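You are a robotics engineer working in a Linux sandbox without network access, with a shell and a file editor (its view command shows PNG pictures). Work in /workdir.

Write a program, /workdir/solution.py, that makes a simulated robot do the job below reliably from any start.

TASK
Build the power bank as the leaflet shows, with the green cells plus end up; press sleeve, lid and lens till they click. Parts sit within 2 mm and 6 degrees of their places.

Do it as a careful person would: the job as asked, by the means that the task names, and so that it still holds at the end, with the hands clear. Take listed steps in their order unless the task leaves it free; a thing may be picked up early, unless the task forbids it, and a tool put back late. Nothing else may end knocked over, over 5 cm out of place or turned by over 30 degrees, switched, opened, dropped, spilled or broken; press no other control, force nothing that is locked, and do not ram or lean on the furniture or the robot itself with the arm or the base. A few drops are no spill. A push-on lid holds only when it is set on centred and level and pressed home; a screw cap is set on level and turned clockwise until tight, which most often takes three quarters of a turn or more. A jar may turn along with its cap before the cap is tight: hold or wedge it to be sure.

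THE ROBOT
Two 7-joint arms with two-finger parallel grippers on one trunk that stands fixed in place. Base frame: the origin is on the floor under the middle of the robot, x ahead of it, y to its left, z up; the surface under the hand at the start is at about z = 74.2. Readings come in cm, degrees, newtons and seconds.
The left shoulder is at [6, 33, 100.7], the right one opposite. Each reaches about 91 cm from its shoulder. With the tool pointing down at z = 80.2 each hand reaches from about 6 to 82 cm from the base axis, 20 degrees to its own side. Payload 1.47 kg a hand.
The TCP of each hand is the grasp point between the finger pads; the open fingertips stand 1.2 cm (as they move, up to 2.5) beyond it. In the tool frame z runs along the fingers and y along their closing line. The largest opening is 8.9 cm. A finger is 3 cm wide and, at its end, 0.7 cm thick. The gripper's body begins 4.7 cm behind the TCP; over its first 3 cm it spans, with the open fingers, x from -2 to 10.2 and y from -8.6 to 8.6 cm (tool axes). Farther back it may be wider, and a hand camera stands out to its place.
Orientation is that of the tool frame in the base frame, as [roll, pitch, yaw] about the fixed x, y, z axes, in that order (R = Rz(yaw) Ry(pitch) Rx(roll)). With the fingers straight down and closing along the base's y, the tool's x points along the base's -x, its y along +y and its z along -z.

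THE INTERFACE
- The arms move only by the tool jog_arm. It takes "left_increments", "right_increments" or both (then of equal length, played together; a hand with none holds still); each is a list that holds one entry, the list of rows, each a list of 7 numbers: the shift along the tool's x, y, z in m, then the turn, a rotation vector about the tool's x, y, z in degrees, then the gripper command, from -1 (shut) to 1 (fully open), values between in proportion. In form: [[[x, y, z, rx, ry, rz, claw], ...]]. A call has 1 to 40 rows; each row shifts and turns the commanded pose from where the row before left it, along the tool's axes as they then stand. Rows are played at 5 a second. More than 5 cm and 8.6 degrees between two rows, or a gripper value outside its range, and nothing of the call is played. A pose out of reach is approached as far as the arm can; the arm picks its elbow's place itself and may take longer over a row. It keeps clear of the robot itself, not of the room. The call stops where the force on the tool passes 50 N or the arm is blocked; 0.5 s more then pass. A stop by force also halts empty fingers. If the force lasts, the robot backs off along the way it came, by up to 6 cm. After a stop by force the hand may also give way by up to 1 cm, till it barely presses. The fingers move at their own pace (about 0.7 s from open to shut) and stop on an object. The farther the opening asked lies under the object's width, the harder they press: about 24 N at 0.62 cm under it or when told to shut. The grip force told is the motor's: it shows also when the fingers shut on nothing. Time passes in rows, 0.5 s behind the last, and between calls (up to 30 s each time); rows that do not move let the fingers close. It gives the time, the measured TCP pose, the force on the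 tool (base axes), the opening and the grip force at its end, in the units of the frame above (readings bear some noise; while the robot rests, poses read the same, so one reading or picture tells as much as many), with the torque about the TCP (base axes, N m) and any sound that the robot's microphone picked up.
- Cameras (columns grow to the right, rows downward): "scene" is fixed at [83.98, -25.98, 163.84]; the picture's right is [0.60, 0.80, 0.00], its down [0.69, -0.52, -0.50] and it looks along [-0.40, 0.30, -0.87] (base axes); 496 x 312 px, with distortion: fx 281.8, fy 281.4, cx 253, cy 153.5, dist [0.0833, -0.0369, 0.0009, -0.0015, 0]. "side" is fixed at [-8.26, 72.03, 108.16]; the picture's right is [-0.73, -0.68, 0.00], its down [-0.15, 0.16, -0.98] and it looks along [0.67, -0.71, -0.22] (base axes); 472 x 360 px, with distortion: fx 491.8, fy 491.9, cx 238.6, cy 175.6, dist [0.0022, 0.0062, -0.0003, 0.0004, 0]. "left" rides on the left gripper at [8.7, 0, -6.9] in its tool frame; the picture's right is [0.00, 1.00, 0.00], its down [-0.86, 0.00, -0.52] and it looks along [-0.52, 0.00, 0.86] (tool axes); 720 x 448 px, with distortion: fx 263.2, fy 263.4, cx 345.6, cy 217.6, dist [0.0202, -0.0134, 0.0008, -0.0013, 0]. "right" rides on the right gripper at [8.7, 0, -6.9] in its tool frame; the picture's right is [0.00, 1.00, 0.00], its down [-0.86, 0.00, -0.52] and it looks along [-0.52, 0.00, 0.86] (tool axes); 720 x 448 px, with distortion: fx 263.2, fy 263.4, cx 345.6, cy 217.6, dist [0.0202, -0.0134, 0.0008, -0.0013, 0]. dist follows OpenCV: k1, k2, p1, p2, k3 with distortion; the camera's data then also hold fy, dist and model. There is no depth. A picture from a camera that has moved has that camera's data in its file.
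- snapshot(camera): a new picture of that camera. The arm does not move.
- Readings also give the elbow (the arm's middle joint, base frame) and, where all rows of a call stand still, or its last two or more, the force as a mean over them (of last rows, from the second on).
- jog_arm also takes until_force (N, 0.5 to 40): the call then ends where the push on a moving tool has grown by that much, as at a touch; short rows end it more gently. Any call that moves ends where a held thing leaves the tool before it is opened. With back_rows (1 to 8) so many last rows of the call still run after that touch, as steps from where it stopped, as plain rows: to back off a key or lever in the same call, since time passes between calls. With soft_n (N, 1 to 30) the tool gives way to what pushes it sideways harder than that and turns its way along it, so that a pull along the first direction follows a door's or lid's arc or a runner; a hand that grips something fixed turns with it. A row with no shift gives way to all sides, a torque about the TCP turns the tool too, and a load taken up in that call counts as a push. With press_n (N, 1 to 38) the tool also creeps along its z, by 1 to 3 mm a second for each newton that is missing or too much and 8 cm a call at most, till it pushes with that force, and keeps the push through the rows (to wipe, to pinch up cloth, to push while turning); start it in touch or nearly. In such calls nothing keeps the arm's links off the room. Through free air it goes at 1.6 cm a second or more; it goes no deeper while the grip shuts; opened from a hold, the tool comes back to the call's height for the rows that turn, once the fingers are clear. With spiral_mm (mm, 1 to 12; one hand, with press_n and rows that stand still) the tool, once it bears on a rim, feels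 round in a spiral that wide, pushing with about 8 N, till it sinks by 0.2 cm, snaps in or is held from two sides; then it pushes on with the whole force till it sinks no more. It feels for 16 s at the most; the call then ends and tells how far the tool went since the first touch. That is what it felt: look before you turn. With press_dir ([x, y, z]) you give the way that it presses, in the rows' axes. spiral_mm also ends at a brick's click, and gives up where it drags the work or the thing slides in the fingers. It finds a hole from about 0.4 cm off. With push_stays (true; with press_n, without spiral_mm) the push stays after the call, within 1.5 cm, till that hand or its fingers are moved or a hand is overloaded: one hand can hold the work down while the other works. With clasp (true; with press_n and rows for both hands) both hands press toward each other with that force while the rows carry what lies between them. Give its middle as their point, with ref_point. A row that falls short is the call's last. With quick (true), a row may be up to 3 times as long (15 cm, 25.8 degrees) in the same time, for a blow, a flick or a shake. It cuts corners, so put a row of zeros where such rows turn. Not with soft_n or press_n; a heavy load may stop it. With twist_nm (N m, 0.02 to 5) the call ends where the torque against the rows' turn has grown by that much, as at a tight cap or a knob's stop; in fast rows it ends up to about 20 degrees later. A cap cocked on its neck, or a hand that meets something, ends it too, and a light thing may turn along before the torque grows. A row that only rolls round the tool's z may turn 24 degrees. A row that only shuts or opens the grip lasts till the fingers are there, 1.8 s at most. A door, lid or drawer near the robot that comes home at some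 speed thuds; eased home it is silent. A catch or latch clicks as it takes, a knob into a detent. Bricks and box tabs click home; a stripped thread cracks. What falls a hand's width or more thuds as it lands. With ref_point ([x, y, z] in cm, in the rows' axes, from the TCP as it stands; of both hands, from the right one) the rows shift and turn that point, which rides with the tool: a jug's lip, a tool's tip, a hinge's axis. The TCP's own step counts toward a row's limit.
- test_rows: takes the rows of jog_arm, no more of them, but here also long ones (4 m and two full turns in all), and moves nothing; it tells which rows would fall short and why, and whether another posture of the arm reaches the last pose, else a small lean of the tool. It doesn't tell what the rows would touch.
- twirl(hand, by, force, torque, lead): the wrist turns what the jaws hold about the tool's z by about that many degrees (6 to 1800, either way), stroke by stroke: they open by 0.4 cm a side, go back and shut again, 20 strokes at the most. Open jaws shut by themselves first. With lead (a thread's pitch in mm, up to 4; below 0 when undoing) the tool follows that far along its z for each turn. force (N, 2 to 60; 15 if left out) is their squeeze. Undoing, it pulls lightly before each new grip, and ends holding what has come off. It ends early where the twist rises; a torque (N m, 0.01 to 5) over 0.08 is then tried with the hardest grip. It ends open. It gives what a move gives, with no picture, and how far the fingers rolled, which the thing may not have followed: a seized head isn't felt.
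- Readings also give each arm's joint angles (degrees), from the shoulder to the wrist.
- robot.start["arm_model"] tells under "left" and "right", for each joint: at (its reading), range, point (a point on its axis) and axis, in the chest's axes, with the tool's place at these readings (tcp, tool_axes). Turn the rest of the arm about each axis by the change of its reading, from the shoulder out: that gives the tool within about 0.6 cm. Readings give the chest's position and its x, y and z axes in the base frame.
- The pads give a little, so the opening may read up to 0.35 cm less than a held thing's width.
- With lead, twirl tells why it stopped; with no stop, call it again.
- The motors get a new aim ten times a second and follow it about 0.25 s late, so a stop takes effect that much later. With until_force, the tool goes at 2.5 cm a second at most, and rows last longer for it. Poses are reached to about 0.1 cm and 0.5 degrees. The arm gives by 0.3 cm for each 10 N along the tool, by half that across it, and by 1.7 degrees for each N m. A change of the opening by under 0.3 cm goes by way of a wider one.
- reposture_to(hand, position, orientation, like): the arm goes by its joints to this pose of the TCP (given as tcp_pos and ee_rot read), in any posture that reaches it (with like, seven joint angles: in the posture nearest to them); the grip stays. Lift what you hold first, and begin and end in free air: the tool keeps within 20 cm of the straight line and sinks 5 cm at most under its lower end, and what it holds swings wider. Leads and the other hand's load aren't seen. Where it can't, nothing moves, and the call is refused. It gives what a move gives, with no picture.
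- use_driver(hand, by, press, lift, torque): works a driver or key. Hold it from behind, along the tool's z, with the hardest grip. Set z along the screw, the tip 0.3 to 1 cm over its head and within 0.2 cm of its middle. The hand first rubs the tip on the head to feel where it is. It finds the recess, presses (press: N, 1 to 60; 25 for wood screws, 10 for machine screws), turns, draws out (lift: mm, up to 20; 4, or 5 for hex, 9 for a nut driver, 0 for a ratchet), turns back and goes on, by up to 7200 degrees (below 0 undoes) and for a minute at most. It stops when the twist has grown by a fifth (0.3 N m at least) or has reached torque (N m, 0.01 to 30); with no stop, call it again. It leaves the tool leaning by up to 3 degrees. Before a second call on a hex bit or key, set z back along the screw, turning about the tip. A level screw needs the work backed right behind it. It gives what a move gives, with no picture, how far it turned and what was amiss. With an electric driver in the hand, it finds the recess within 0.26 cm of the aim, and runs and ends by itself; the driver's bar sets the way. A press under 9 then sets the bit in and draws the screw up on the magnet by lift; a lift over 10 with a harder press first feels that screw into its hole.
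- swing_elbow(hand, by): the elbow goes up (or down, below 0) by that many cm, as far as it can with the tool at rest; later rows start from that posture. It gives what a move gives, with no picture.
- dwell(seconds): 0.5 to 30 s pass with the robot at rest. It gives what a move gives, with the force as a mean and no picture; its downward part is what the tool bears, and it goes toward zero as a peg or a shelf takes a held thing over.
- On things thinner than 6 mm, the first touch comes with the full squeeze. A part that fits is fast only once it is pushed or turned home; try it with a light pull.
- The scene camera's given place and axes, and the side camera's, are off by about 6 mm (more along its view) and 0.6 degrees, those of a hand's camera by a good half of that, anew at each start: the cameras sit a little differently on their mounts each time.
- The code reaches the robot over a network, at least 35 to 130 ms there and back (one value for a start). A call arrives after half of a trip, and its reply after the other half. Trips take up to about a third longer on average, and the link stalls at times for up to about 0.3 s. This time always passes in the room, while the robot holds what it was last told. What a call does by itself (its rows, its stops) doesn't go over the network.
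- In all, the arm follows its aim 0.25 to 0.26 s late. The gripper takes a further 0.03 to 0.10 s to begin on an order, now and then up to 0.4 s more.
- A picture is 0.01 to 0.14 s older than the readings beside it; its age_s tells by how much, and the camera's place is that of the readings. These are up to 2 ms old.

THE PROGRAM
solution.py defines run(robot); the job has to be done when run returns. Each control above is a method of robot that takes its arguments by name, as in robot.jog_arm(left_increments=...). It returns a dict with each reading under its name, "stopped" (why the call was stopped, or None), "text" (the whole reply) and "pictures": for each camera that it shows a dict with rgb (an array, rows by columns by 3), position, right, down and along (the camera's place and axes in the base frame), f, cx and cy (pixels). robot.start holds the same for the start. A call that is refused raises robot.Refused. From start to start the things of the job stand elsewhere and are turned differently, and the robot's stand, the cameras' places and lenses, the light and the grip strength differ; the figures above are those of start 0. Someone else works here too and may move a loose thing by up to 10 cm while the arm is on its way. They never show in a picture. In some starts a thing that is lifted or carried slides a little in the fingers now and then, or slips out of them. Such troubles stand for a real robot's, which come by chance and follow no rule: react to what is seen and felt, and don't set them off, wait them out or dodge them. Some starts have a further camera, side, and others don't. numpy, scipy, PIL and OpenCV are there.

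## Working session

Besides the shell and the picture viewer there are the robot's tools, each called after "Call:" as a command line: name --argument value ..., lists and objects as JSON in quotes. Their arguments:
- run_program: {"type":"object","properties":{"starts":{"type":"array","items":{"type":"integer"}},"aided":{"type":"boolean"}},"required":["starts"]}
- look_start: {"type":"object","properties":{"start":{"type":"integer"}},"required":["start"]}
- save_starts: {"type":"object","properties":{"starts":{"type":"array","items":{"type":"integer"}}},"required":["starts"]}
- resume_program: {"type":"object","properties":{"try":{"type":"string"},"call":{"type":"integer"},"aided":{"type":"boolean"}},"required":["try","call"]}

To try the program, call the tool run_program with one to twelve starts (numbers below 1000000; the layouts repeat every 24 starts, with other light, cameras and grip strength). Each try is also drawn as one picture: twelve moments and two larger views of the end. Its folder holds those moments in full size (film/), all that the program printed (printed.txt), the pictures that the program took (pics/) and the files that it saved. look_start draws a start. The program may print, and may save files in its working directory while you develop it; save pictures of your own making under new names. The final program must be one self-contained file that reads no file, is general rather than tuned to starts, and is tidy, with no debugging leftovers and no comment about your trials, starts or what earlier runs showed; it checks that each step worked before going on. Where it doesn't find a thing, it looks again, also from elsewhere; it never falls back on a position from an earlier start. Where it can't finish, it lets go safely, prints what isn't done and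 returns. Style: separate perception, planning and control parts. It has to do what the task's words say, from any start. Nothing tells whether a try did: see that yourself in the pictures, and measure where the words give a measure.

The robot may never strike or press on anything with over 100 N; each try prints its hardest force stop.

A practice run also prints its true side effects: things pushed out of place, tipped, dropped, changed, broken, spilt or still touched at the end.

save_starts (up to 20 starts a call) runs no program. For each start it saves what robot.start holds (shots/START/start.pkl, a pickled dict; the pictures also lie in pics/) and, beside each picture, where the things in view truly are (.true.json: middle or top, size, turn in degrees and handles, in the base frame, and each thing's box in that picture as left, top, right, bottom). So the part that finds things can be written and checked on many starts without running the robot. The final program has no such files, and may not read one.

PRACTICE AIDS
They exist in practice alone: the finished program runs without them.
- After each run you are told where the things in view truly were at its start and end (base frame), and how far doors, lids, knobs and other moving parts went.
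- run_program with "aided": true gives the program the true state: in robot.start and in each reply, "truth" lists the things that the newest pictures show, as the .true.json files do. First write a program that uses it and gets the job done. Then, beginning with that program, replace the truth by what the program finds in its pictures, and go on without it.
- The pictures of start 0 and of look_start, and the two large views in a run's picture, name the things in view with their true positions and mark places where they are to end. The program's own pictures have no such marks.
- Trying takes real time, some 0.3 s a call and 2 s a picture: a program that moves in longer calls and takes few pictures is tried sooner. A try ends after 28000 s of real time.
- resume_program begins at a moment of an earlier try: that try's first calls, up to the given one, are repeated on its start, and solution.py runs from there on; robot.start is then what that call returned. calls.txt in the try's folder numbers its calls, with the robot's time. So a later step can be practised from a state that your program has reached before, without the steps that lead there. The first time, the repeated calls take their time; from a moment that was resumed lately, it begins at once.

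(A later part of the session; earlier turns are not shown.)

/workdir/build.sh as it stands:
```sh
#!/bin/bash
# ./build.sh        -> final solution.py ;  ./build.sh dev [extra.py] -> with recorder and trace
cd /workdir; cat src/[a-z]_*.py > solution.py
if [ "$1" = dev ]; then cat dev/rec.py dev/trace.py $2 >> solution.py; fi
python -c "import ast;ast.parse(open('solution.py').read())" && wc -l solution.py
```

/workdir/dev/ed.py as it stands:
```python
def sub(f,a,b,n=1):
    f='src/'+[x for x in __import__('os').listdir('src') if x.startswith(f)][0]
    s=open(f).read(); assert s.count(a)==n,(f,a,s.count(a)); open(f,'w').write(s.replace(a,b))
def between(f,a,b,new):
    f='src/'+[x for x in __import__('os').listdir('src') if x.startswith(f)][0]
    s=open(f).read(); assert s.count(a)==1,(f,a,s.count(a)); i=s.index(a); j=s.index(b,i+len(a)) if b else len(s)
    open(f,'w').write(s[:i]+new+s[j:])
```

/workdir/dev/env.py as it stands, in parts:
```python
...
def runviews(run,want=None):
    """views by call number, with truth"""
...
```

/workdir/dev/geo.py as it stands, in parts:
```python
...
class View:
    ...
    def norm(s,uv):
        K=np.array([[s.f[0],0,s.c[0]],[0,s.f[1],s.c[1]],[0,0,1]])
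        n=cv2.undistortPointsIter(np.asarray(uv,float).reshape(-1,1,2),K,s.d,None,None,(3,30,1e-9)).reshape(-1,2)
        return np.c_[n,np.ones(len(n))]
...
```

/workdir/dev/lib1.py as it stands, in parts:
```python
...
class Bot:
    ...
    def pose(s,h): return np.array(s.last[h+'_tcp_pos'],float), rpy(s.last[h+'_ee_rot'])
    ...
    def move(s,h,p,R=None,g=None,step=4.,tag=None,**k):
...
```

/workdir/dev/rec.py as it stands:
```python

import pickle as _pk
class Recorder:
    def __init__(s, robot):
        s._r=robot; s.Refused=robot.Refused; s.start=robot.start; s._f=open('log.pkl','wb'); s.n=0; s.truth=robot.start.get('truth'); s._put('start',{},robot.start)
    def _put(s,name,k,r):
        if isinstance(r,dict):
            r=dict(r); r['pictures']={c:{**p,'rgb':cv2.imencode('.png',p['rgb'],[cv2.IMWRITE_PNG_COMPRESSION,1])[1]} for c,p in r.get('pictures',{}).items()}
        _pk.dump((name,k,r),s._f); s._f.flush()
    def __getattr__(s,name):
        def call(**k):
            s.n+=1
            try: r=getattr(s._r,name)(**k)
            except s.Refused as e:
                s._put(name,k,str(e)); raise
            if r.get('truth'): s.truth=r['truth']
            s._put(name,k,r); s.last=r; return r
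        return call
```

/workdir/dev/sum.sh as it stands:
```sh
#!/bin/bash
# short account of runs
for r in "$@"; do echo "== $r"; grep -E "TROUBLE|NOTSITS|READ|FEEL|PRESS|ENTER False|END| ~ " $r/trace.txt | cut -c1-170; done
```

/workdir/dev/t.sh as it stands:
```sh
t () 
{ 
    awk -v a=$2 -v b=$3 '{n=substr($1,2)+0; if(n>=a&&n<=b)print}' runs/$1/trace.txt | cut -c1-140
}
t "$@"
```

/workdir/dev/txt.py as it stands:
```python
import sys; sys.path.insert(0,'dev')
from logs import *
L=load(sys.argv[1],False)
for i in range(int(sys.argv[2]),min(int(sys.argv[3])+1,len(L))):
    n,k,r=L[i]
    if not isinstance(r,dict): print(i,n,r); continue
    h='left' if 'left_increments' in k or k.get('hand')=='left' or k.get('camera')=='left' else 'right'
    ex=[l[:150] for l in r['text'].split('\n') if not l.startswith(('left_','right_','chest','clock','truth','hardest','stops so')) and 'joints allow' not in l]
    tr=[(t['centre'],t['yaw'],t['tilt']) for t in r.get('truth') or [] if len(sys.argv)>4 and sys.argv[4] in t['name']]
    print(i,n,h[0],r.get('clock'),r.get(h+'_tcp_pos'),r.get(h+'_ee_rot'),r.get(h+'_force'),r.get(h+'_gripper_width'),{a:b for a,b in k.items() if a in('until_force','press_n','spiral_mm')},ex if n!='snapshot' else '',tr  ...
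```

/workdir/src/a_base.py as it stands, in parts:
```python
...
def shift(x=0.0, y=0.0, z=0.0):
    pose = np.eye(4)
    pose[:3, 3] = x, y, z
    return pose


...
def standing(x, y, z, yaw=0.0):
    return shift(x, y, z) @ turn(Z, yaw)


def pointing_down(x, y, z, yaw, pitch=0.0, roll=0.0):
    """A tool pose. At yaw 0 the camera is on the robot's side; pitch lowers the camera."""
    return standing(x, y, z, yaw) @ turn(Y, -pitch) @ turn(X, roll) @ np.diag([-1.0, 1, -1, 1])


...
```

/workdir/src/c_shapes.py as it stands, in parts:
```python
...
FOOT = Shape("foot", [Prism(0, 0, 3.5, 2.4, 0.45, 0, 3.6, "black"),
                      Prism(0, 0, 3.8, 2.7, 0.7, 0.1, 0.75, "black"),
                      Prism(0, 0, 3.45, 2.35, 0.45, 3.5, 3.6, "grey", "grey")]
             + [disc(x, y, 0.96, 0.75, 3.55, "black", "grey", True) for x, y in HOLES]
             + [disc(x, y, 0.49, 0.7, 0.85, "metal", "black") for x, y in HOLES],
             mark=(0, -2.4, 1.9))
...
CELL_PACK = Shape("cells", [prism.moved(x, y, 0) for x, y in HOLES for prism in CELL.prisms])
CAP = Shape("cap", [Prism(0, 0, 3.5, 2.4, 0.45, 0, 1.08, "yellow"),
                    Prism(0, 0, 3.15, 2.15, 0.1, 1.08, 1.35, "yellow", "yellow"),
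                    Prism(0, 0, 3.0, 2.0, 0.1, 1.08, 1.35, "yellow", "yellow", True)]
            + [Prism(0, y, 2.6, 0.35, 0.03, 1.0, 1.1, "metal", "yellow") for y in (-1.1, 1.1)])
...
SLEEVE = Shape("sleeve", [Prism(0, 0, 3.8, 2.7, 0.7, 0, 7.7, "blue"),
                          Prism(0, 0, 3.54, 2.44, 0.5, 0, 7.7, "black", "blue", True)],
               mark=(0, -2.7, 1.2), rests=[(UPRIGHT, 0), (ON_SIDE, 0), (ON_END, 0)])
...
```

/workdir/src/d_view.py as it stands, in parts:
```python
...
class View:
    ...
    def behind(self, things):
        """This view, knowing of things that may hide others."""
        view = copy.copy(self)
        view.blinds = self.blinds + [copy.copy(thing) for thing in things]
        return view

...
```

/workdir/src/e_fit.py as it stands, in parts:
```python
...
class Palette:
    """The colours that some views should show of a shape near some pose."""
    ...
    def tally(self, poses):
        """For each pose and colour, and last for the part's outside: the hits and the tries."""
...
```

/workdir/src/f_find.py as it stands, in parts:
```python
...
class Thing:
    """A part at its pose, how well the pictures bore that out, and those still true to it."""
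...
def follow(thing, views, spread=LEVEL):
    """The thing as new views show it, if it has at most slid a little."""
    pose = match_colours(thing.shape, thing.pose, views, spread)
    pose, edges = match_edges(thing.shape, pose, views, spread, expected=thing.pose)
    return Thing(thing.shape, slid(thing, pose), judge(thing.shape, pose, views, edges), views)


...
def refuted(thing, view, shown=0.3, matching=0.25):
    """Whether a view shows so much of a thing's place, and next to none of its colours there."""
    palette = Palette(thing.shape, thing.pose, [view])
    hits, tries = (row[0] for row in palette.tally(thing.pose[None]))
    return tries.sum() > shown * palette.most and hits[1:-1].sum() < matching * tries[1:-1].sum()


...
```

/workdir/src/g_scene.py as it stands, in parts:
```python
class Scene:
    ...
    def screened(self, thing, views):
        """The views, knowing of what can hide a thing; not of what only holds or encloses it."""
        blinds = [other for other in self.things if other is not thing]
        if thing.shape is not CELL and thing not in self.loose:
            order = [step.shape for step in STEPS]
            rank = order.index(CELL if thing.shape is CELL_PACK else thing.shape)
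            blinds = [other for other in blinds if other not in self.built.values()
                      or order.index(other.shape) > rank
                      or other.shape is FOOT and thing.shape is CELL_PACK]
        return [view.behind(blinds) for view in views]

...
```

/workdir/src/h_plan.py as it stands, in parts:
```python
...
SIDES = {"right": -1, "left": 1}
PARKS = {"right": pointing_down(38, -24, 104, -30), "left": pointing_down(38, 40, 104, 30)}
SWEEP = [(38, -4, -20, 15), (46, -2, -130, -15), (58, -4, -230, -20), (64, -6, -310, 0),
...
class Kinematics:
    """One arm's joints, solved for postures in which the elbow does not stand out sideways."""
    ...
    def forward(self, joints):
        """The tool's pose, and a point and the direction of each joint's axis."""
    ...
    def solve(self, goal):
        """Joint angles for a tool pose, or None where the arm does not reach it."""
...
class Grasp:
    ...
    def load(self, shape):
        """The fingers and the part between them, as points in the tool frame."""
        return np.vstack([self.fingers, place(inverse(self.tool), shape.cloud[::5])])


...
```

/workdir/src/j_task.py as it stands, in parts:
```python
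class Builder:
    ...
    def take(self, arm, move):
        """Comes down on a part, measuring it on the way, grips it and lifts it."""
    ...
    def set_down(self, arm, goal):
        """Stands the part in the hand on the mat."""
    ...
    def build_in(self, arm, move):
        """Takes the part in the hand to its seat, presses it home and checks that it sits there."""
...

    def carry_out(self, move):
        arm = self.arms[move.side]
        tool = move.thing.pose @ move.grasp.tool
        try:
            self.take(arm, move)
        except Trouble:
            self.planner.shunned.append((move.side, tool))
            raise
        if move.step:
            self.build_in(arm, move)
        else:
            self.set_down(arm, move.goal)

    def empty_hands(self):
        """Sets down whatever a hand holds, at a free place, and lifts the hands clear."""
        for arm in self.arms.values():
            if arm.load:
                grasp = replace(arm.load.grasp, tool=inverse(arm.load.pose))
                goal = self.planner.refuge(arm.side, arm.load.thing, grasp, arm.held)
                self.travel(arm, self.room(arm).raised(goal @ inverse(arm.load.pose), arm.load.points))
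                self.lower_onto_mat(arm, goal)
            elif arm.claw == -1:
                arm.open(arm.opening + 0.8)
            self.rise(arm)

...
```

```bash
cd /workdir; cat > dev/t1.py <<'E'
from env import *
L=load('runs/021_start2',False); st=L[0][2]
chest=shift(*st['chest position']); chest[:3,:3]=np.transpose(st['chest axes'])
K={s:Kinematics(st['arm_model'][s],chest) for s in SIDES}
for p in [(38,-24,104,-30),(32,-33,104,-40),(30,-33,104,-40),(31,-33,107,-40),(34,-33,104,-40)]:
    j=K['right'].solve(pointing_down(*p)); print(p,j, None if j is None else K['right'].forward(j)[1][3])
for run in sorted(glob.glob('runs/021_*')):
    L=load(run,False)
    for i,(n,k,r) in enumerate(L):
        if isinstance(r,dict) and ('out of reach' in r.get('text','') ): print(run,i,[l[:150] for l in r['text'].split('\n') if 'out of reach' in l])
        if not isinstance(r,dict): print(run,i,n,str(r)[:200])
E
python dev/t1.py
```

```text
(38, -24, 104, -30) [   0.44  -29.48   12.08  131.83    6.07   77.18 -140.37] [ -3.97 -31.95 128.76]
(32, -33, 104, -40) [  -0.    -43.96   -0.03  141.47   -0.02   82.5  -140.03] [-10.57 -32.97 125.46]
(30, -33, 104, -40) [  -0.    -48.37   -0.03  143.66   -0.02   84.71 -140.03] [-12.42 -32.97 124.12]
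(31, -33, 107, -40) [  -0.    -45.19   -0.03  137.16   -0.02   88.04 -140.03] [-11.09 -32.97 125.1 ]
(34, -33, 104, -40) [  -0.    -39.64   -0.03  139.07   -0.02   80.57 -140.03] [ -8.66 -32.97 126.64]
runs/021_start14 150 ['left hand out of reach, approached as far as the arm can: row 3 (row 3: the arm would meet the other arm; short by 1.5 cm and 0.0 degrees)']
runs/021_start14 287 ['left hand out of reach, approached as far as the arm can: row 3 (row 3: the arm would meet the other arm; short by 2.2 cm and 0.0 degrees)']
runs/021_start14 420 ['left hand out of reach, approached as far as the arm can: row 3 (row 3: the arm would meet the other arm; short by 1.2 cm and 0.0 degrees)']
runs/021_start14 551 ['left hand out of reach, approached as far as the arm can: row 2 (row 2: the arm would meet the other arm; short by 1.4 cm and 0.0 degrees)']
runs/021_start14 683 ['left hand out of reach, approached as far as the arm can: row 1 (row 1: the arm would meet the other arm; short by 0.7 cm and 0.0 degrees)']
```

```bash
cd /workdir; cat > /tmp/p.py <<'E'
import sys; sys.path.insert(0,'dev')
from ed import *
sub('h','pointing_down(38, -24, 104, -30)','pointing_down(34, -33, 104, -40)')
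sub('g','''                      or other.shape is FOOT and thing.shape is CELL_PACK]''','''                      or (other.shape, thing.shape) in ((FOOT, CELL_PACK), (CAP, SLEEVE))]''')
between('j','    def carry_out(self, move):','    def empty_hands','''    def carry_out(self, move):
        arm, tool = self.arms[move.side], move.thing.pose @ move.grasp.tool
        try:
            self.take(arm, move)
            tool = move.goal @ move.grasp.tool
            if move.step:
                self.build_in(arm, move)
            else:
                self.set_down(arm, move.goal)
        except Trouble:
            self.planner.shunned.append((move.side, tool))
            raise

''')
E
python /tmp/p.py; ./build.sh dev; cat > dev/t1.py <<'E'
from env import *
V=runviews('runs/021_start17',[536,620,704])
for i,v in V.items():
    t=[t for t in v.truth if 'sleeve' in t['name']][0]
    P=standing(*t['centre'][:2],t['centre'][2]-3.85,t['yaw'])
    th=Thing(SLEEVE,P); cap=Thing(CAP,P@shift(z=5.7))
    for w in (v,v.behind([cap])):
        s=follow(th,[w]); pal=Palette(SLEEVE,s.pose,[w]); h,tr=(r[0] for r in pal.tally(s.pose[None]))
        print(i,s.quality,refuted(s,w),tr.sum()/pal.most,h[1:-1].sum()/tr[1:-1].sum(),s.middle-th.middle)
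E
python dev/t1.py
```

```text
2262 solution.py
536 0.7008724423596373 False 0.9999997201368276 0.25675438596491146 [-0.04  0.08  0.  ]
536 0.9426247491509069 False 0.4920633543530409 0.7505128205128204 [-0.04  0.08  0.  ]
620 0.6910693851234214 True 0.9999997206783332 0.24964912280701718 [-0.02  0.08  0.  ]
620 0.9252728914840862 False 0.497354358432609 0.7115 [-0.02  0.08  0.  ]
704 0.698802014297841 False 0.9999997215859527 0.25464912280701724 [-0.02  0.08  0.  ]
704 0.9343899893104193 False 0.4973543588841303 0.7257499999999999 [-0.02  0.08 -0.  ]
```

Call:
run_program --starts '[19,20,21,22,23,5,17,14]' --aided true

```text
start 19: the program ran to its end; ended at 717 s after 473 calls; force stops 0; side effects: none; picture: runs/022_start19/film.png
truly, at the start (base frame, cm): power bank foot middle [59.2, 1.5, 76.0], turned -90.0 degrees; green cell middle [46.6, 27.6, 77.4], turned -149.0 degrees; green cell middle [38.7, 10.9, 77.4], turned 154.0 degrees; green cell middle [45.7, -2.2, 77.4], turned 170.0 degrees; green cell middle [65.8, 22.4, 77.4], turned 4.0 degrees; green cell middle [59.4, 15.6, 77.9], turned -90.0 degrees; green cell middle [71.4, -15.1, 77.4], turned -88.0 degrees; yellow contact cap middle [59.0, -24.2, 74.9], turned 27.0 degrees; green charger board middle [70.2, 2.8, 74.8], turned -74.0 degrees; blue sleeve middle [58.4, -12.0, 78.0], turned -144.0 degrees; white top lid middle [66.7, -35.2, 74.7], turned -82.0 degrees; orange torch lens middle [72.9, 15.7, 74.9], turned 177.0 degrees; rusty cell middle [54.6, 15.6, 77.9], turned -90.0 degrees; parts stand middle [48.5, -30.0, 74.8], turned -90.0 degrees; rusty cell middle [59.4, 20.4, 77.9], turned -90.0 degrees; cell rack middle [57.0, 18.0, 75.3], turned -90.0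 degrees
truly, at the end (base frame, cm): power bank foot middle [55.3, -0.3, 76.0], turned -86.0 degrees; green cell middle [54.4, -2.6, 78.2], turned -5.0 degrees; green cell middle [56.5, -2.4, 78.2], turned -37.0 degrees; green cell middle [56.3, 2.1, 78.2], turned -41.0 degrees; green cell middle [54.2, -0.4, 78.2], turned 172.0 degrees; green cell middle [56.4, -0.2, 78.2], turned 132.0 degrees; green cell middle [54.0, 1.8, 78.2], turned 60.0 degrees; yellow contact cap middle [55.3, -0.3, 81.4], turned -86.0 degrees; green charger board middle [55.3, -0.2, 82.4], turned -86.0 degrees; blue sleeve middle [55.3, -0.3, 78.9], turned -86.0 degrees; white top lid middle [55.3, -0.3, 82.9], turned -86.0 degrees; orange torch lens middle [56.1, -0.2, 83.7], turned 163.0 degrees; parts stand middle [48.5, -30.0, 74.8], turned -90.0 degrees; cross screwdriver middle [54.5, 35.0, 75.5], turned 0.0 degrees; blue face plate middle [54.5, 47.0, 74.6], turned 0.0 degrees; rusty cell middle [59.4, 20.4, 77.9], turned -90.0 degrees
The power bank is built.

start 20: the program ran to its end; ended at 1286 s after 823 calls; force stops 0; side effects: none; picture: runs/022_start20/film.png
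truly, at the start (base frame, cm): power bank foot middle [48.9, -13.6, 76.0], turned 107.0 degrees; green cell middle [44.5, 32.2, 77.4], turned -55.0 degrees; green cell middle [48.2, 20.5, 77.4], turned -3.0 degrees; green cell middle [53.6, -5.6, 77.4], turned 87.0 degrees; green cell middle [70.4, 21.7, 77.4], turned 57.0 degrees; green cell middle [59.9, 1.4, 77.4], turned -44.0 degrees; green cell middle [64.3, 1.5, 77.4], turned -62.0 degrees; yellow contact cap middle [39.4, -20.2, 74.9], turned -55.0 degrees; green charger board middle [61.3, -17.6, 74.8], turned -117.0 degrees; blue sleeve middle [41.7, 6.5, 78.0], turned 148.0 degrees; white top lid middle [72.6, -23.5, 74.7], turned -89.0 degrees; orange torch lens middle [51.0, 4.0, 74.9], turned -162.0 degrees; rusty cell middle [54.1, 18.1, 77.9], turned -90.0 degrees; rusty cell middle [58.9, 22.9, 77.9], turned -90.0 degrees; cell rack middle [56.5, 20.5, 75.3], turned -90.0 degrees; parts stand middle [48.5, -25.0, 74.8], turned -90.0 degrees
truly, at the end (base frame, cm): power bank foot middle [44.2, -7.3, 76.0], turned -88.0 degrees; green cell middle [43.1, -9.5, 78.2], turned -138.0 degrees; green cell middle [43.0, -5.2, 78.2], turned 135.0 degrees; green cell middle [45.1, -5.1, 78.2], turned -163.0 degrees; green cell middle [43.1, -7.3, 78.2], turned -127.0 degrees; green cell middle [45.3, -7.2, 78.2], turned 107.0 degrees; green cell middle [45.3, -9.5, 78.2], turned 95.0 degrees; yellow contact cap middle [44.2, -7.3, 81.4], turned 92.0 degrees; green charger board middle [44.2, -7.3, 82.4], turned -88.0 degrees; blue sleeve middle [44.2, -7.3, 78.9], turned -88.0 degrees; white top lid middle [44.2, -7.3, 82.9], turned -88.0 degrees; orange torch lens middle [45.0, -7.3, 83.6], turned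 17.0 degrees; cross screwdriver middle [54.5, 40.0, 75.5], turned 0.0 degrees; parts stand middle [48.5, -25.0, 74.8], turned -90.0 degrees; blue face plate middle [54.5, 52.0, 74.6], turned 0.0 degrees; rusty cell middle [58.9, 22.9, 77.9], turned -90.0 degrees
Looking again, as the green cell has left the fingers.
Looking again, as the green cell has left the fingers.
Looking again, as the green cell has left the fingers.
Looking again, as the board does not sit in its place.
The power bank is built.

start 21: the program ran to its end; ended at 765 s after 504 calls; force stops 0; side effects: none; picture: runs/022_start21/film.png
truly, at the start (base frame, cm): power bank foot middle [55.9, -6.1, 76.0], turned -45.0 degrees; green cell middle [53.0, 29.8, 77.4], turned -176.0 degrees; green cell middle [59.7, 20.0, 77.9], turned -98.0 degrees; green cell middle [55.7, -16.0, 77.4], turned -115.0 degrees; green cell middle [68.7, 35.2, 77.2], turned -38.0 degrees; green cell middle [81.1, 9.1, 77.4], turned -103.0 degrees; green cell middle [61.5, 3.7, 77.4], turned 17.0 degrees; yellow contact cap middle [66.5, -11.3, 74.9], turned -138.0 degrees; green charger board middle [46.3, -19.6, 75.1], turned -57.0 degrees; blue sleeve middle [48.6, 6.7, 78.0], turned 135.0 degrees; white top lid middle [66.8, -28.7, 74.7], turned 65.0 degrees; orange torch lens middle [69.0, 1.1, 74.9], turned -81.0 degrees; rusty cell middle [59.0, 15.3, 77.9], turned -98.0 degrees; rusty cell middle [64.4, 19.3, 77.9], turned -98.0 degrees; cell rack middle [61.7, 17.3, 75.3], turned -98.0 degrees; parts stand middle [49.8, -23.9, 74.8], turned -125.0 degrees
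truly, at the end (base frame, cm): power bank foot middle [49.7, -7.0, 76.0], turned -90.0 degrees; green cell middle [48.6, -4.8, 78.2], turned -10.0 degrees; green cell middle [50.8, -9.2, 78.2], turned 127.0 degrees; green cell middle [50.8, -4.8, 78.2], turned 15.0 degrees; green cell middle [48.7, -7.0, 78.2], turned 132.0 degrees; green cell middle [48.7, -9.2, 78.2], turned 52.0 degrees; green cell middle [50.8, -7.0, 78.2], turned 158.0 degrees; yellow contact cap middle [49.7, -7.0, 81.4], turned 90.0 degrees; green charger board middle [49.7, -7.0, 82.4], turned -89.0 degrees; blue sleeve middle [49.7, -7.0, 78.9], turned -90.0 degrees; white top lid middle [49.7, -7.0, 82.9], turned -90.0 degrees; orange torch lens middle [50.5, -7.0, 83.6], turned 82.0 degrees; parts stand middle [49.8, -23.9, 74.8], turned -125.0 degrees; cross screwdriver middle [59.5, 40.0, 75.5], turned 0.0 degrees; blue face plate middle [59.5, 52.0, 74.6], turned 0.0 degrees; rusty cell middle [59.0, 15.3, 77.9], turned -98.0 degrees
The power bank is built.

start 22: the program ran to its end; ended at 1947 s after 1125 calls; force stops 0; side effects: none; picture: runs/022_start22/film.png
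truly, at the start (base frame, cm): power bank foot middle [68.8, -2.8, 76.0], turned 114.0 degrees; green cell middle [52.4, 31.9, 76.2], turned -113.0 degrees; green cell middle [47.9, 22.2, 77.4], turned 147.0 degrees; green cell middle [46.1, -21.0, 77.4], turned -156.0 degrees; green cell middle [70.0, 33.2, 74.9], turned 8.0 degrees; green cell middle [64.8, 10.1, 77.4], turned -24.0 degrees; green cell middle [61.7, 2.2, 77.4], turned 168.0 degrees; yellow contact cap middle [40.9, 11.0, 74.9], turned 141.0 degrees; green charger board middle [67.1, -38.2, 74.8], turned 66.0 degrees; blue sleeve middle [54.0, -4.3, 78.0], turned -74.0 degrees; white top lid middle [55.2, -17.5, 74.7], turned 34.0 degrees; orange torch lens middle [45.5, -15.1, 74.9], turned -10.0 degrees; rusty cell middle [54.1, 13.1, 77.9], turned -90.0 degrees; rusty cell middle [58.9, 17.9, 77.9], turned -90.0 degrees; cell rack middle [56.5, 15.5, 75.3], turned -90.0 degrees; cross screwdriver middle [54.5, 35.0, 75.5], turned 0.0 degrees
truly, at the end (base frame, cm): power bank foot middle [43.6, -6.2, 76.0], turned -88.0 degrees; green cell middle [42.6, -6.3, 78.2], turned -163.0 degrees; green cell middle [42.5, -4.1, 78.2], turned -78.0 degrees; green cell middle [44.7, -4.0, 78.2], turned 10.0 degrees; green cell middle [42.6, -8.5, 78.2], turned 27.0 degrees; green cell middle [44.8, -8.4, 78.2], turned -48.0 degrees; green cell middle [44.7, -6.2, 78.2], turned -37.0 degrees; yellow contact cap middle [43.7, -6.2, 81.4], turned -88.0 degrees; green charger board middle [43.7, -6.2, 82.4], turned -88.0 degrees; blue sleeve middle [43.6, -6.2, 78.9], turned -88.0 degrees; white top lid middle [43.6, -6.2, 82.9], turned -88.0 degrees; orange torch lens middle [44.4, -6.2, 83.6],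 turned -92.0 degrees; parts stand middle [48.5, -30.0, 74.8], turned -90.0 degrees; cross screwdriver middle [54.5, 35.0, 75.5], turned 0.0 degrees; blue face plate middle [54.5, 47.0, 74.6], turned 0.0 degrees; rusty cell middle [58.9, 17.9, 77.9], turned -90.0 degrees
Looking again, as the foot does not show where it should be.
Looking again, as the green cell has left the fingers.
Looking again, as the green cell has left the fingers.
Looking again, as the green cell has left the fingers.
Looking again, as the green cell has left the fingers.
The power bank is built.

start 23: the program ran to its end; ended at 1285 s after 821 calls; force stops 0; side effects: none; picture: runs/022_start23/film.png
truly, at the start (base frame, cm): power bank foot middle [60.5, 10.2, 76.0], turned -173.0 degrees; green cell middle [71.7, 41.8, 74.9], turned 176.0 degrees; green cell middle [48.5, 26.6, 77.4], turned -91.0 degrees; green cell middle [48.4, -2.6, 77.4], turned -69.0 degrees; green cell middle [72.8, 33.4, 77.4], turned -171.0 degrees; green cell middle [81.0, 13.1, 77.4], turned 89.0 degrees; green cell middle [70.7, 25.0, 77.4], turned 78.0 degrees; yellow contact cap middle [48.1, 4.4, 74.9], turned 4.0 degrees; green charger board middle [57.3, -5.2, 74.8], turned 103.0 degrees; blue sleeve middle [74.0, 9.4, 78.0], turned 173.0 degrees; white top lid middle [69.9, -21.5, 74.7], turned -39.0 degrees; orange torch lens middle [67.7, -11.3, 74.9], turned -5.0 degrees; rusty cell middle [59.1, 23.1, 77.9], turned -90.0 degrees; parts stand middle [53.5, -20.0, 74.8], turned -90.0 degrees; rusty cell middle [63.9, 27.9, 77.9], turned -90.0 degrees; cell rack middle [61.5, 25.5, 75.3], turned -90.0 degrees
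truly, at the end (base frame, cm): power bank foot middle [48.5, 15.9, 76.0], turned -88.0 degrees; green cell middle [47.5, 13.6, 78.2], turned -31.0 degrees; green cell middle [49.5, 18.1, 78.2], turned 74.0 degrees; green cell middle [49.6, 15.9, 78.2], turned 71.0 degrees; green cell middle [47.3, 18.0, 78.2], turned 13.0 degrees; green cell middle [47.4, 15.8, 78.2], turned -73.0 degrees; green cell middle [49.7, 13.7, 78.2], turned 177.0 degrees; yellow contact cap middle [48.5, 15.9, 81.4], turned -88.0 degrees; green charger board middle [48.5, 15.9, 82.4], turned -88.0 degrees; blue sleeve middle [48.5, 15.9, 78.9], turned -88.0 degrees; white top lid middle [48.5, 15.9, 82.9], turned -88.0 degrees; orange torch lens middle [49.3, 15.9, 83.6], turned 10.0 degrees; cross screwdriver middle [59.5, 45.0, 75.5], turned 0.0 degrees; rusty cell middle [59.1, 23.1, 77.9], turned -90.0 degrees; parts stand middle [53.5, -20.0, 74.8], turned -90.0 degrees; rusty cell middle [63.9, 27.9, 77.9], turned -90.0 degrees
Looking again, as the green cell has left the fingers.
Looking again, as the board has left the fingers.
Looking again, as the board has left the fingers.
The power bank is built.

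start 5: the program ran to its end; ended at 948 s after 576 calls; force stops 0; side effects: none; picture: runs/022_start5/film.png
truly, at the start (base frame, cm): power bank foot middle [52.4, -2.4, 76.0], turned 166.0 degrees; green cell middle [44.8, 30.5, 77.4], turned -12.0 degrees; green cell middle [55.3, 7.4, 77.4], turned 170.0 degrees; green cell middle [61.8, -1.1, 77.4], turned -131.0 degrees; green cell middle [72.0, 29.4, 77.4], turned -126.0 degrees; green cell middle [71.5, 14.8, 75.1], turned 93.0 degrees; green cell middle [64.2, -13.3, 77.4], turned 54.0 degrees; yellow contact cap middle [70.7, -27.2, 74.9], turned 56.0 degrees; green charger board middle [56.4, -12.4, 75.1], turned 145.0 degrees; blue sleeve middle [73.1, 5.6, 78.0], turned -153.0 degrees; white top lid middle [46.8, -29.5, 74.7], turned -175.0 degrees; orange torch lens middle [61.4, 3.1, 74.9], turned 82.0 degrees; parts stand middle [54.7, -18.0, 74.8], turned -116.0 degrees; rusty cell middle [59.6, 19.1, 77.9], turned -84.0 degrees; rusty cell middle [63.9, 24.4, 77.9], turned -84.0 degrees; cell rack middle [61.7, 21.7, 75.3], turned -84.0 degrees
truly, at the end (base frame, cm): power bank foot middle [47.8, 0.2, 76.0], turned -95.0 degrees; green cell middle [46.9, 2.5, 78.2], turned 122.0 degrees; green cell middle [49.1, 2.2, 78.2], turned -49.0 degrees; green cell middle [48.9, 0.1, 78.2], turned 11.0 degrees; green cell middle [46.7, 0.2, 78.2], turned 39.0 degrees; green cell middle [46.5, -1.9, 78.2], turned -50.0 degrees; green cell middle [48.7, -2.1, 78.2], turned -137.0 degrees; yellow contact cap middle [47.8, 0.2, 81.4], turned -95.0 degrees; green charger board middle [47.8, 0.2, 82.4], turned -95.0 degrees; blue sleeve middle [47.8, 0.2, 78.9], turned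 -95.0 degrees; white top lid middle [47.8, 0.2, 82.9], turned -95.0 degrees; orange torch lens middle [48.6, 0.1, 83.6], turned -140.0 degrees; cross screwdriver middle [59.5, 40.0, 75.5], turned 0.0 degrees; blue face plate middle [59.5, 52.0, 74.6], turned 0.0 degrees; parts stand middle [54.7, -18.0, 74.8], turned -116.0 degrees; rusty cell middle [59.6, 19.1, 77.9], turned -84.0 degrees
The power bank is built.

start 17: the program ran to its end; ended at 974 s after 586 calls; force stops 0; side effects: none; picture: runs/022_start17/film.png
truly, at the start (base frame, cm): power bank foot middle [56.9, -3.4, 76.0], turned -85.0 degrees; green cell middle [45.2, 28.2, 77.4], turned 129.0 degrees; green cell middle [41.2, 16.1, 75.1], turned -96.0 degrees; green cell middle [64.2, -11.3, 77.4], turned 67.0 degrees; green cell middle [58.1, 27.7, 77.4], turned -102.0 degrees; green cell middle [70.4, 14.6, 77.4], turned 41.0 degrees; green cell middle [60.5, 5.2, 77.4], turned 147.0 degrees; yellow contact cap middle [69.5, 1.2, 74.9], turned -13.0 degrees; green charger board middle [44.6, -2.6, 74.8], turned -160.0 degrees; blue sleeve middle [59.8, -24.3, 78.0], turned -92.0 degrees; white top lid middle [74.0, -8.6, 74.7], turned 81.0 degrees; orange torch lens middle [47.5, -9.7, 74.9], turned -10.0 degrees; parts stand middle [48.5, -30.0, 74.8], turned -90.0 degrees; rusty cell middle [47.9, 11.8, 77.9], turned -88.0 degrees; rusty cell middle [52.5, 16.8, 77.9], turned -88.0 degrees; cell rack middle [50.2, 14.3, 75.3], turned -88.0 degrees
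truly, at the end (base frame, cm): power bank foot middle [57.0, -3.1, 76.0], turned -84.0 degrees; green cell middle [55.9, -3.3, 78.2], turned -95.0 degrees; green cell middle [56.1, -5.4, 78.2], turned -34.0 degrees; green cell middle [58.0, -3.0, 78.2], turned -135.0 degrees; green cell middle [55.6, -1.1, 78.2], turned 48.0 degrees; green cell middle [58.3, -5.3, 78.2], turned -156.0 degrees; green cell middle [57.8, -0.9, 78.2], turned -63.0 degrees; yellow contact cap middle [57.0, -3.1, 81.4], turned 96.0 degrees; green charger board middle [57.0, -3.1, 82.4], turned -84.0 degrees; blue sleeve middle [57.0, -3.1, 78.9], turned -84.0 degrees; white top lid middle [57.0, -3.1, 82.9], turned -84.0 degrees; orange torch lens middle [57.8, -3.1, 83.6], turned -1.0 degrees; parts stand middle [48.5, -30.0, 74.8], turned -90.0 degrees; cross screwdriver middle [54.5, 35.0, 75.5], turned 0.0 degrees; blue face plate middle [54.5, 47.0, 74.6], turned 0.0 degrees; rusty cell middle [52.5, 16.8, 77.9], turned -88.0 degrees
The power bank is built.

start 14: the program ran to its end; ended at 760 s after 509 calls; force stops 0; side effects: none; picture: runs/022_start14/film.png
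truly, at the start (base frame, cm): power bank foot middle [54.0, -4.2, 76.0], turned -29.0 degrees; green cell middle [45.4, 25.5, 77.4], turned 130.0 degrees; green cell middle [53.1, 14.7, 77.9], turned -84.0 degrees; green cell middle [45.0, 8.6, 77.4], turned 29.0 degrees; green cell middle [67.2, 21.4, 77.4], turned -30.0 degrees; green cell middle [65.5, 14.5, 77.4], turned 76.0 degrees; green cell middle [67.9, 0.7, 77.4], turned -29.0 degrees; yellow contact cap middle [72.3, -28.6, 74.9], turned -96.0 degrees; green charger board middle [48.9, -33.1, 75.1], turned 50.0 degrees; blue sleeve middle [42.8, -1.3, 78.0], turned 137.0 degrees; white top lid middle [61.9, -19.1, 74.7], turned 179.0 degrees; orange torch lens middle [56.1, -13.4, 74.9], turned 8.0 degrees; rusty cell middle [53.6, 9.9, 77.9], turned -84.0 degrees; rusty cell middle [57.9, 15.2, 77.9], turned -84.0 degrees; cell rack middle [55.7, 12.5, 75.3], turned -84.0 degrees; cross screwdriver middle [54.5, 35.0, 75.5], turned 0.0 degrees
truly, at the end (base frame, cm): power bank foot middle [44.6, -15.2, 76.0], turned -90.0 degrees; green cell middle [45.7, -15.2, 78.2], turned -70.0 degrees; green cell middle [43.6, -13.0, 78.2], turned -129.0 degrees; green cell middle [45.7, -13.1, 78.2], turned 18.0 degrees; green cell middle [43.6, -15.3, 78.2], turned -54.0 degrees; green cell middle [45.7, -17.4, 78.2], turned -139.0 degrees; green cell middle [43.5, -17.5, 78.2], turned -20.0 degrees; yellow contact cap middle [44.6, -15.2, 81.4], turned 90.0 degrees; green charger board middle [44.6, -15.2, 82.4], turned -90.0 degrees; blue sleeve middle [44.6, -15.2, 78.9], turned -90.0 degrees; white top lid middle [44.6, -15.2, 82.9], turned -90.0 degrees; orange torch lens middle [45.4, -15.2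, 83.6], turned 175.0 degrees; parts stand middle [44.5, -31.9, 74.8], turned -125.0 degrees; cross screwdriver middle [54.5, 35.0, 75.5], turned 0.0 degrees; blue face plate middle [54.5, 47.0, 74.6], turned 0.0 degrees; rusty cell middle [57.9, 15.2, 77.9], turned -84.0 degrees
The power bank is built.
```

```bash
cd /workdir; cat dev/logs.py; cat > dev/final.py <<'E'
from env import *
for run in sorted(sum((glob.glob(a) for a in sys.argv[1:]),[])):
    L=load(run,False); out=[]
    last={}
    for n,k,r in L:
        if isinstance(r,dict) and r.get('truth'):
            foot=[t for t in r['truth'] if 'foot' in t['name']]
            cells=[t for t in r['truth'] if 'green cell' in t['name']]
            if foot and len(cells)==6 and all(np.linalg.norm(np.subtract(c['centre'],foot[0]['centre']))<3.6 for c in cells): last['cells']=[c['tilt'] for c in cells]
            for t in r['truth']:
                for key in ('cap','board','sleeve','lid','lens'):
                    if key in t['name']: last[key]=t['tilt']
    print(run,last)
E
python dev/final.py 'runs/021_*' 'runs/022_*'
```

```text
import pickle,cv2,numpy as np
def load(run,decode=True):
    out=[]
    with open(run+'/log.pkl','rb') as f:
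        while True:
            try: n,k,r=pickle.load(f)
            except EOFError: break
            if decode and isinstance(r,dict):
                for p in r.get('pictures',{}).values(): p['rgb']=cv2.imdecode(p['rgb'],1)
            out.append((n,k,r))
    return out
import glob
def rundir(s): return ('runs/013_start%d' if s<12 else 'runs/014_start%d')%s
def shots(run):
    """list of (cam,picture,readings,truth)"""
    L=load(run); out=[]; last=L[0][2]
    for n,k,r in L[1:]:
        if not isinstance(r,dict): continue
        if n=='snapshot':
            c=k['camera']; out.append((c,r['pictures'][c],r if c+'_tcp_pos' in r else last,r.get('truth')))
        else: last=r
    return out
def truth(sh):
    T={}
    for s in sh:
        for t in s[3] or []: T[(t['name'],round(t['centre'][0]*2),round(t['centre'][1]*2))]=t
    return list(T.values())
def montage(ims,path,n,size=None):
    if size: ims=[cv2.resize(i,size,interpolation=cv2.INTER_AREA if size[0]<ims[0].shape[1] else cv2.INTER_CUBIC) for i in ims]
    ims=list(ims)+[ims[0]*0]*(-len(ims)%n)
    cv2.imwrite(path,np.vstack([np.hstack(ims[i:i+n]) for i in range(0,len(ims),n)])[:,:,::-1])
runs/021_start13 {'cap': 0, 'board': 0, 'sleeve': 0, 'lid': 0, 'lens': 0, 'cells': [0, 0, 0, 0, 0, 0]}
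runs/021_start14 {'cap': 0, 'board': 0, 'sleeve': 0, 'lid': 0, 'lens': 0, 'cells': [0, 0, 0, 0, 0, 0]}
runs/021_start15 {'cap': 0, 'board': 0, 'sleeve': 0, 'lid': 0, 'lens': 0, 'cells': [0, 0, 0, 0, 0, 0]}
runs/021_start17 {'cap': 0, 'board': 0, 'sleeve': 0, 'lid': 0, 'lens': 0, 'cells': [0, 0, 0, 0, 0, 0]}
runs/021_start18 {'cap': 0, 'board': 0, 'sleeve': 0, 'lid': 0, 'lens': 0, 'cells': [0, 0, 0, 0, 0, 0]}
runs/021_start2 {'cap': 0, 'board': 0, 'sleeve': 0, 'lid': 0, 'lens': 0, 'cells': [0, 0, 0, 0, 0, 0]}
runs/021_start7 {'cap': 0, 'board': 0, 'sleeve': 0, 'lid': 0, 'lens': 0, 'cells': [0, 0, 0, 0, 0, 0]}
runs/021_start8 {'cap': 0, 'board': 0, 'sleeve': 0, 'lid': 0, 'lens': 0, 'cells': [0, 0, 0, 0, 0, 0]}
runs/022_start14 {'cap': 0, 'board': 0, 'sleeve': 0, 'lid': 0, 'lens': 0, 'cells': [0, 0, 0, 0, 0, 0]}
runs/022_start17 {'cap': 0, 'board': 0, 'sleeve': 0, 'lid': 0, 'lens': 0, 'cells': [0, 0, 0, 0, 0, 0]}
runs/022_start19 {'cap': 0, 'board': 0, 'sleeve': 0, 'lid': 0, 'lens': 0, 'cells': [0, 0, 0, 0, 0, 0]}
runs/022_start20 {'cap': 0, 'board': 0, 'sleeve': 0, 'lid': 0, 'lens': 0, 'cells': [0, 0, 0, 0, 0, 0]}
runs/022_start21 {'cap': 0, 'board': 0, 'sleeve': 0, 'lid': 0, 'lens': 0, 'cells': [0, 0, 0, 0, 0, 0]}
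runs/022_start22 {'cap': 0, 'board': 0, 'sleeve': 0, 'lid': 0, 'lens': 0, 'cells': [0, 0, 0, 0, 0, 0]}
runs/022_start23 {'cap': 0, 'board': 0, 'sleeve': 0, 'lid': 0, 'lens': 0, 'cells': [0, 0, 0, 0, 0, 0]}
runs/022_start5 {'cap': 0, 'board': 0, 'sleeve': 0, 'lid': 0, 'lens': 0, 'cells': [0, 0, 0, 0, 0, 0]}
```

```bash
cd /workdir; dev/sum.sh runs/022_start19 runs/022_start20 runs/022_start22 runs/022_start23 | grep -v READ
```

```text
== runs/022_start19
#62 MOVE foot left (59.2,1.6,78.4 y-90 t0) ~ (55.0,0.0,78.4 y-90 t0) c0.0 o6.1 cpu34 wall164
#112   FEEL went [ 0.12 -0.09 -2.65] F [-0.4  2.4  3.1]  []
#386   FEEL went [ 0.14  0.01 -2.67] F [ 0.2 -0.5  0.5] click ['stopped in row 3 (right hand): it sank and bears again, or is held from two sides; the commanded pose is n
#461   FEEL went [ 0.08 -0.07  0.05] F [-0.1 -0.5  1.1]  ['stopped in row 3 (left hand): it sank and bears again, or is held from two sides; the commanded pose is now th'
#473 END cpu57 wall770 mem389
== runs/022_start20
#62 MOVE foot right (48.9,-13.6,78.4 y107 t0) ~ (44.0,-7.3,78.4 y-90 t0) c0.0 o6.1 cpu37 wall174
#100 TROUBLE the green cell has left the fingers
#188   FEEL went [ 0.24  0.09 -2.75] F [0.  1.  1.1]  []
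#225   FEEL went [ 0.47 -0.11 -1.99] F [ 0.5 -1.5 -0.2]  ['stopped in row 3 (right hand): it sank and bears again, or is held from two sides; the commanded pose is now t'
#345 TROUBLE the green cell has left the fingers
#425 TROUBLE the green cell has left the fingers
#501 MOVE green cell left (43.5,22.3,77.4 y46 t35) ~ (45.0,19.0,79.7 y90 t55) c3.6 o3.1 cpu173 wall887
#634   NOTSITS board q0.84 [-0.01  0.01  0.04] err[ 0.08 -0.03  0.12] y-0.0 t3.4/0
#634 TROUBLE the board does not sit in its place
#728 MOVE lid right (72.8,-23.5,76.5 y-180 t25) ~ (57.0,-12.4,76.5 y90 t25) c3.9 o8.9 cpu208 wall1180
#823 END cpu213 wall1275 mem511
== runs/022_start22
#100 MOVE foot right (68.8,-2.8,78.4 y-66 t0) ~ (44.0,-6.3,78.4 y90 t0) c0.0 o6.1 cpu61 wall260
#108 TROUBLE the foot does not show where it should be
#209 MOVE foot left (67.2,4.3,78.4 y116 t0) ~ (44.0,-6.3,78.4 y-90 t0) c5.4 o5.5 cpu115 wall451
#358   FEEL went [-0.09  0.11 -2.75] F [ 3.3 -1.3  3. ]  []
#367 MOVE green cell left (52.4,30.7,78.1 y-89 t18) ~ (46.4,21.4,77.2 y52 t45) c4.9 o3.1 cpu128 wall682
#403 TROUBLE the green cell has left the fingers
#528 MOVE green cell left (69.6,36.0,77.1 y98 t45) ~ (43.9,21.6,80.2 y-60 t45) c4.8 o3.1 cpu195 wall943
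#549 TROUBLE the green cell has left the fingers
#640 MOVE green cell left (69.8,35.4,77.2 y-85 t35) ~ (46.4,21.6,79.7 y54 t55) c7.5 o3.1 cpu253 wall1114
#683 TROUBLE the green cell has left the fingers
#773 MOVE green cell left (39.4,18.6,77.4 y-169 t45) ~ (46.6,21.2,80.2 y-137 t45) c5.2 o3.1 cpu310 wall1286
#815 TROUBLE the green cell has left the fingers
#994   ENTER False h 0.20
#1125 END cpu372 wall1701 mem556
== runs/022_start23
#74 MOVE foot left (60.5,10.3,78.4 y-173 t0) ~ (48.7,15.7,78.4 y-90 t0) c0.0 o6.1 cpu60 wall242
#176 TROUBLE the green cell has left the fingers
#323 MOVE green cell left (80.7,13.1,81.3 y-166 t25) ~ (58.8,8.9,81.3 y60 t25) c1.9 o3.1 cpu121 wall615
#377 MOVE green cell left (71.6,41.8,76.8 y86 t0) ~ (58.7,8.7,77.0 y-156 t0) c1.0 o3.1 cpu126 wall687
#400 MOVE green cell left (58.4,8.6,77.2 y-155 t55) ~ (57.4,7.0,77.7 y54 t35) c7.9 o3.1 cpu129 wall720
#421 TROUBLE reposture_to was refused (it found no way there; nothing moved)
#511 TROUBLE the board has left the fingers
#589 TROUBLE the board has left the fingers
#685 MOVE sleeve left (74.4,9.4,80.5 y173 t12) ~ (53.1,2.7,80.4 y-180 t12) c0.8 o6.8 cpu181 wall1088
#735   FEEL went [ 0.23 -0.04 -2.69] F [-0.6 -0.1 -0.1] click ['stopped in row 3 (left hand): it sank and bears again, or is held from two sides; the commanded pose is no
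#821 END cpu189 wall1228 mem504
```

```bash
cd /workdir; dev/t.sh 022_start19 445 473; python dev/txt.py runs/022_start19 457 466 lens; dev/t.sh 022_start22 980 1015
```

```text
#445   inhand0 q0.94 d [-0.05  0.02 -0.  ] [0.   0.02 0.  ] err[ 0.03  0.09 -0.11] y0.0 t0.1/1
#449   inhand q0.94 d [0.   0.02 0.04] [ 0.01  0.01 -0.  ] err[ 0.13  0.02 -0.09] y0.0 t0.1/1
#449   follow lid q0.96 d [-0.06 -0.05  0.  ] -0.1 err[ 0.01 -0.01 -0.03] y0.4 t0.0/0
#453   inhand q0.91 d [ 0.    0.02 -0.09] [ 0.01  0.01 -0.  ] err[ 0.05  0.04 -0.1 ] y0.0 t0.5/1
#453   follow lid q0.95 d [0.03 0.01 0.  ] 0.0 err[ 0.04 -0.01 -0.03] y0.4 t0.0/0
#455   sink 0.77 went 0.93 lat [-0.07  0.  ] F [-0.4  0.2  0.6]  
#456   align miss [0.03 0.02] ang 0.14
#457   sink 1.14 went 0.63 lat [0.12 0.02] F [-0.2 -0.9  0.7] STOP 
#459   inhand q0.94 d [0.   0.02 0.01] [ 0.01 -0.02 -0.  ] err[ 0.14  0.05 -0.11] y0.0 t0.1/1
#460   sink 1.00 went 0.06 lat [0.02 0.  ] F [-2.4  2.8 13.6]  
#461   FEEL went [ 0.08 -0.07  0.05] F [-0.1 -0.5  1.1]  ['stopped in row 3 (left hand): it sank and bears again, or is held from two sides;
#462   sink 0.99 went 0.02 lat [ 0.09 -0.09] F [-6.5  2.3 17. ]  click
#462   ENTER True h 0.07
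#471   SITS lens q0.95 [ 0.   -0.    0.18] err[ 0.04  0.04 -0.02] y0.0 t0.1/0
#473 END cpu57 wall770 mem389
457 jog_arm l 684.5 [56.03, -0.07, 85.96] [179.8, -0.1, -175.1] [-0.2, -0.9, 0.7] 2.37 {'until_force': 3} ["stopped in row 10 (left hand): the force on the tool changed by as much as was asked; the commanded pose now lies on the row's line, as far along as t"] [([55.9, -0.1, 83.7], 162.0, 1)]
458 dwell r 685.5 [33.99, -33.04, 104.02] [180.0, -0.1, 139.9] [-0.4, 0.2, -0.3] 8.86 {} [] [([55.9, -0.1, 83.7], 162.0, 1)]
459 snapshot l None None None None None {}  [([55.9, -0.1, 83.7], 162.0, 1)]
460 jog_arm l 689.0 [56.05, -0.07, 85.9] [180.0, 0.0, -175.2] [-2.4, 2.8, 13.6] 2.37 {'until_force': 20} [] [([56.0, -0.1, 83.6], 162.0, 1)]
461 jog_arm l 698.2 [56.13, -0.14, 85.95] [179.6, 0.6, -175.0] [-0.1, -0.5, 1.1] 2.37 {'press_n': 20, 'spiral_mm': 3} ['the left tool went since the first touch: [0.08, -0.07, 0.06]', 'stopped in row 3 (left hand): it sank and bears again, or is held from two sides; the commanded pose is now the measured one'] [([56.1, -0.1, 83.6], 162.0, 0)]
462 jog_arm l 701.3 [56.23, -0.22, 85.93] [179.7, 0.4, -175.0] [-6.5, 2.3, 17.0] 2.37 {'until_force': 20} ['heard: snap'] [([56.2, -0.2, 83.6], 162.0, 1)]
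463 jog_arm l 703.3 [56.21, -0.19, 85.98] [179.7, 0.4, -175.0] [0.6, 0.5, 0.0] 3.73 {} ['heard: pop'] [([56.1, -0.2, 83.7], 163.0, 0)]
464 jog_arm l 704.6 [56.25, -0.19, 88.56] [179.7, 0.4, -175.0] [-0.5, 0.4, 0.2] 3.73 {} [] [([56.1, -0.2, 83.7], 163.0, 0)]
465 dwell r 705.7 [34.01, -33.05, 104.0] [180.0, -0.1, 139.9] [-0.4, -0.1, 0.3] 8.86 {} [] [([56.1, -0.2, 83.7], 163.0, 0)]
466 snapshot l None None None None None {}  [([56.1, -0.2, 83.7], 163.0, 0)]
#982   inhand q0.76 d [ 0.    0.04 -0.15] [-0.04 -0.06 -0.03] err[0.06 0.01 0.17] y0.1 t0.2/2
#982   follow cap q0.97 d [ 0.07 -0.04  0.  ] 0.1 err[ 0.11 -0.07  0.04] y0.5 t0.0/0
#986   inhand q0.74 d [-0.    0.02  0.01] [-0.02 -0.04 -0.03] err[-0.01  0.05  0.18] y-0.4 t0.3/3
#986   follow cap q0.97 d [ 0.    0.01 -0.  ] -0.0 err[ 0.11 -0.06  0.04] y0.5 t0.0/0
#988   sink 0.61 went 0.63 lat [-0.09 -0.06] F [-0.7 -0.6 -0.6]  
#991   align miss [ 0.03 -0.03] ang 0.35
#992   sink 0.93 went 0.32 lat [0.08 0.  ] F [-0.3 -0.3 -0.2] STOP 
#994   inhand q0.76 d [0.   0.04 0.  ] [-0.05 -0.04 -0.01] err[ 0.09 -0.02  0.12] y-0.4 t0.3/3
#994   ENTER False h 0.20
#999   inhand q0.76 d [ 0.    0.03 -0.03] [-0.03 -0.05 -0.04] err[0.05 0.   0.17] y0.5 t0.3/3
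#999   follow cap q0.97 d [ 0.03  0.01 -0.  ] 0.2 err[ 0.04 -0.06  0.04] y-0.3 t0.0/0
#1003   inhand q0.74 d [-0.    0.01  0.04] [-0.02 -0.05 -0.02] err[0.07 0.07 0.1 ] y0.5 t0.2/2
#1003   follow cap q0.97 d [-0.    0.01  0.  ] 0.0 err[ 0.04 -0.05  0.04] y-0.3 t0.0/0
#1005   sink 0.52 went 0.52 lat [-0.    0.01] F [0.1 0.1 0.2]  
#1006   align miss [-0.03  0.01] ang 0.21
#1007   sink 0.95 went 0.42 lat [-0.06  0.18] F [ 0.4 -1.   1.5] STOP 
#1007   ENTER True h 0.13
#1015   SITS board q0.82 [-0.    0.03 -0.09] err[ 0.07 -0.05  0.03] y-0.5 t0.0/0
#1015 MOVE sleeve right (54.1,-4.4,81.3 y-74 t0) > (43.5,-6.3,82.1 y-88 t0) c0.0 o6.8 cpu367 wall1587
```

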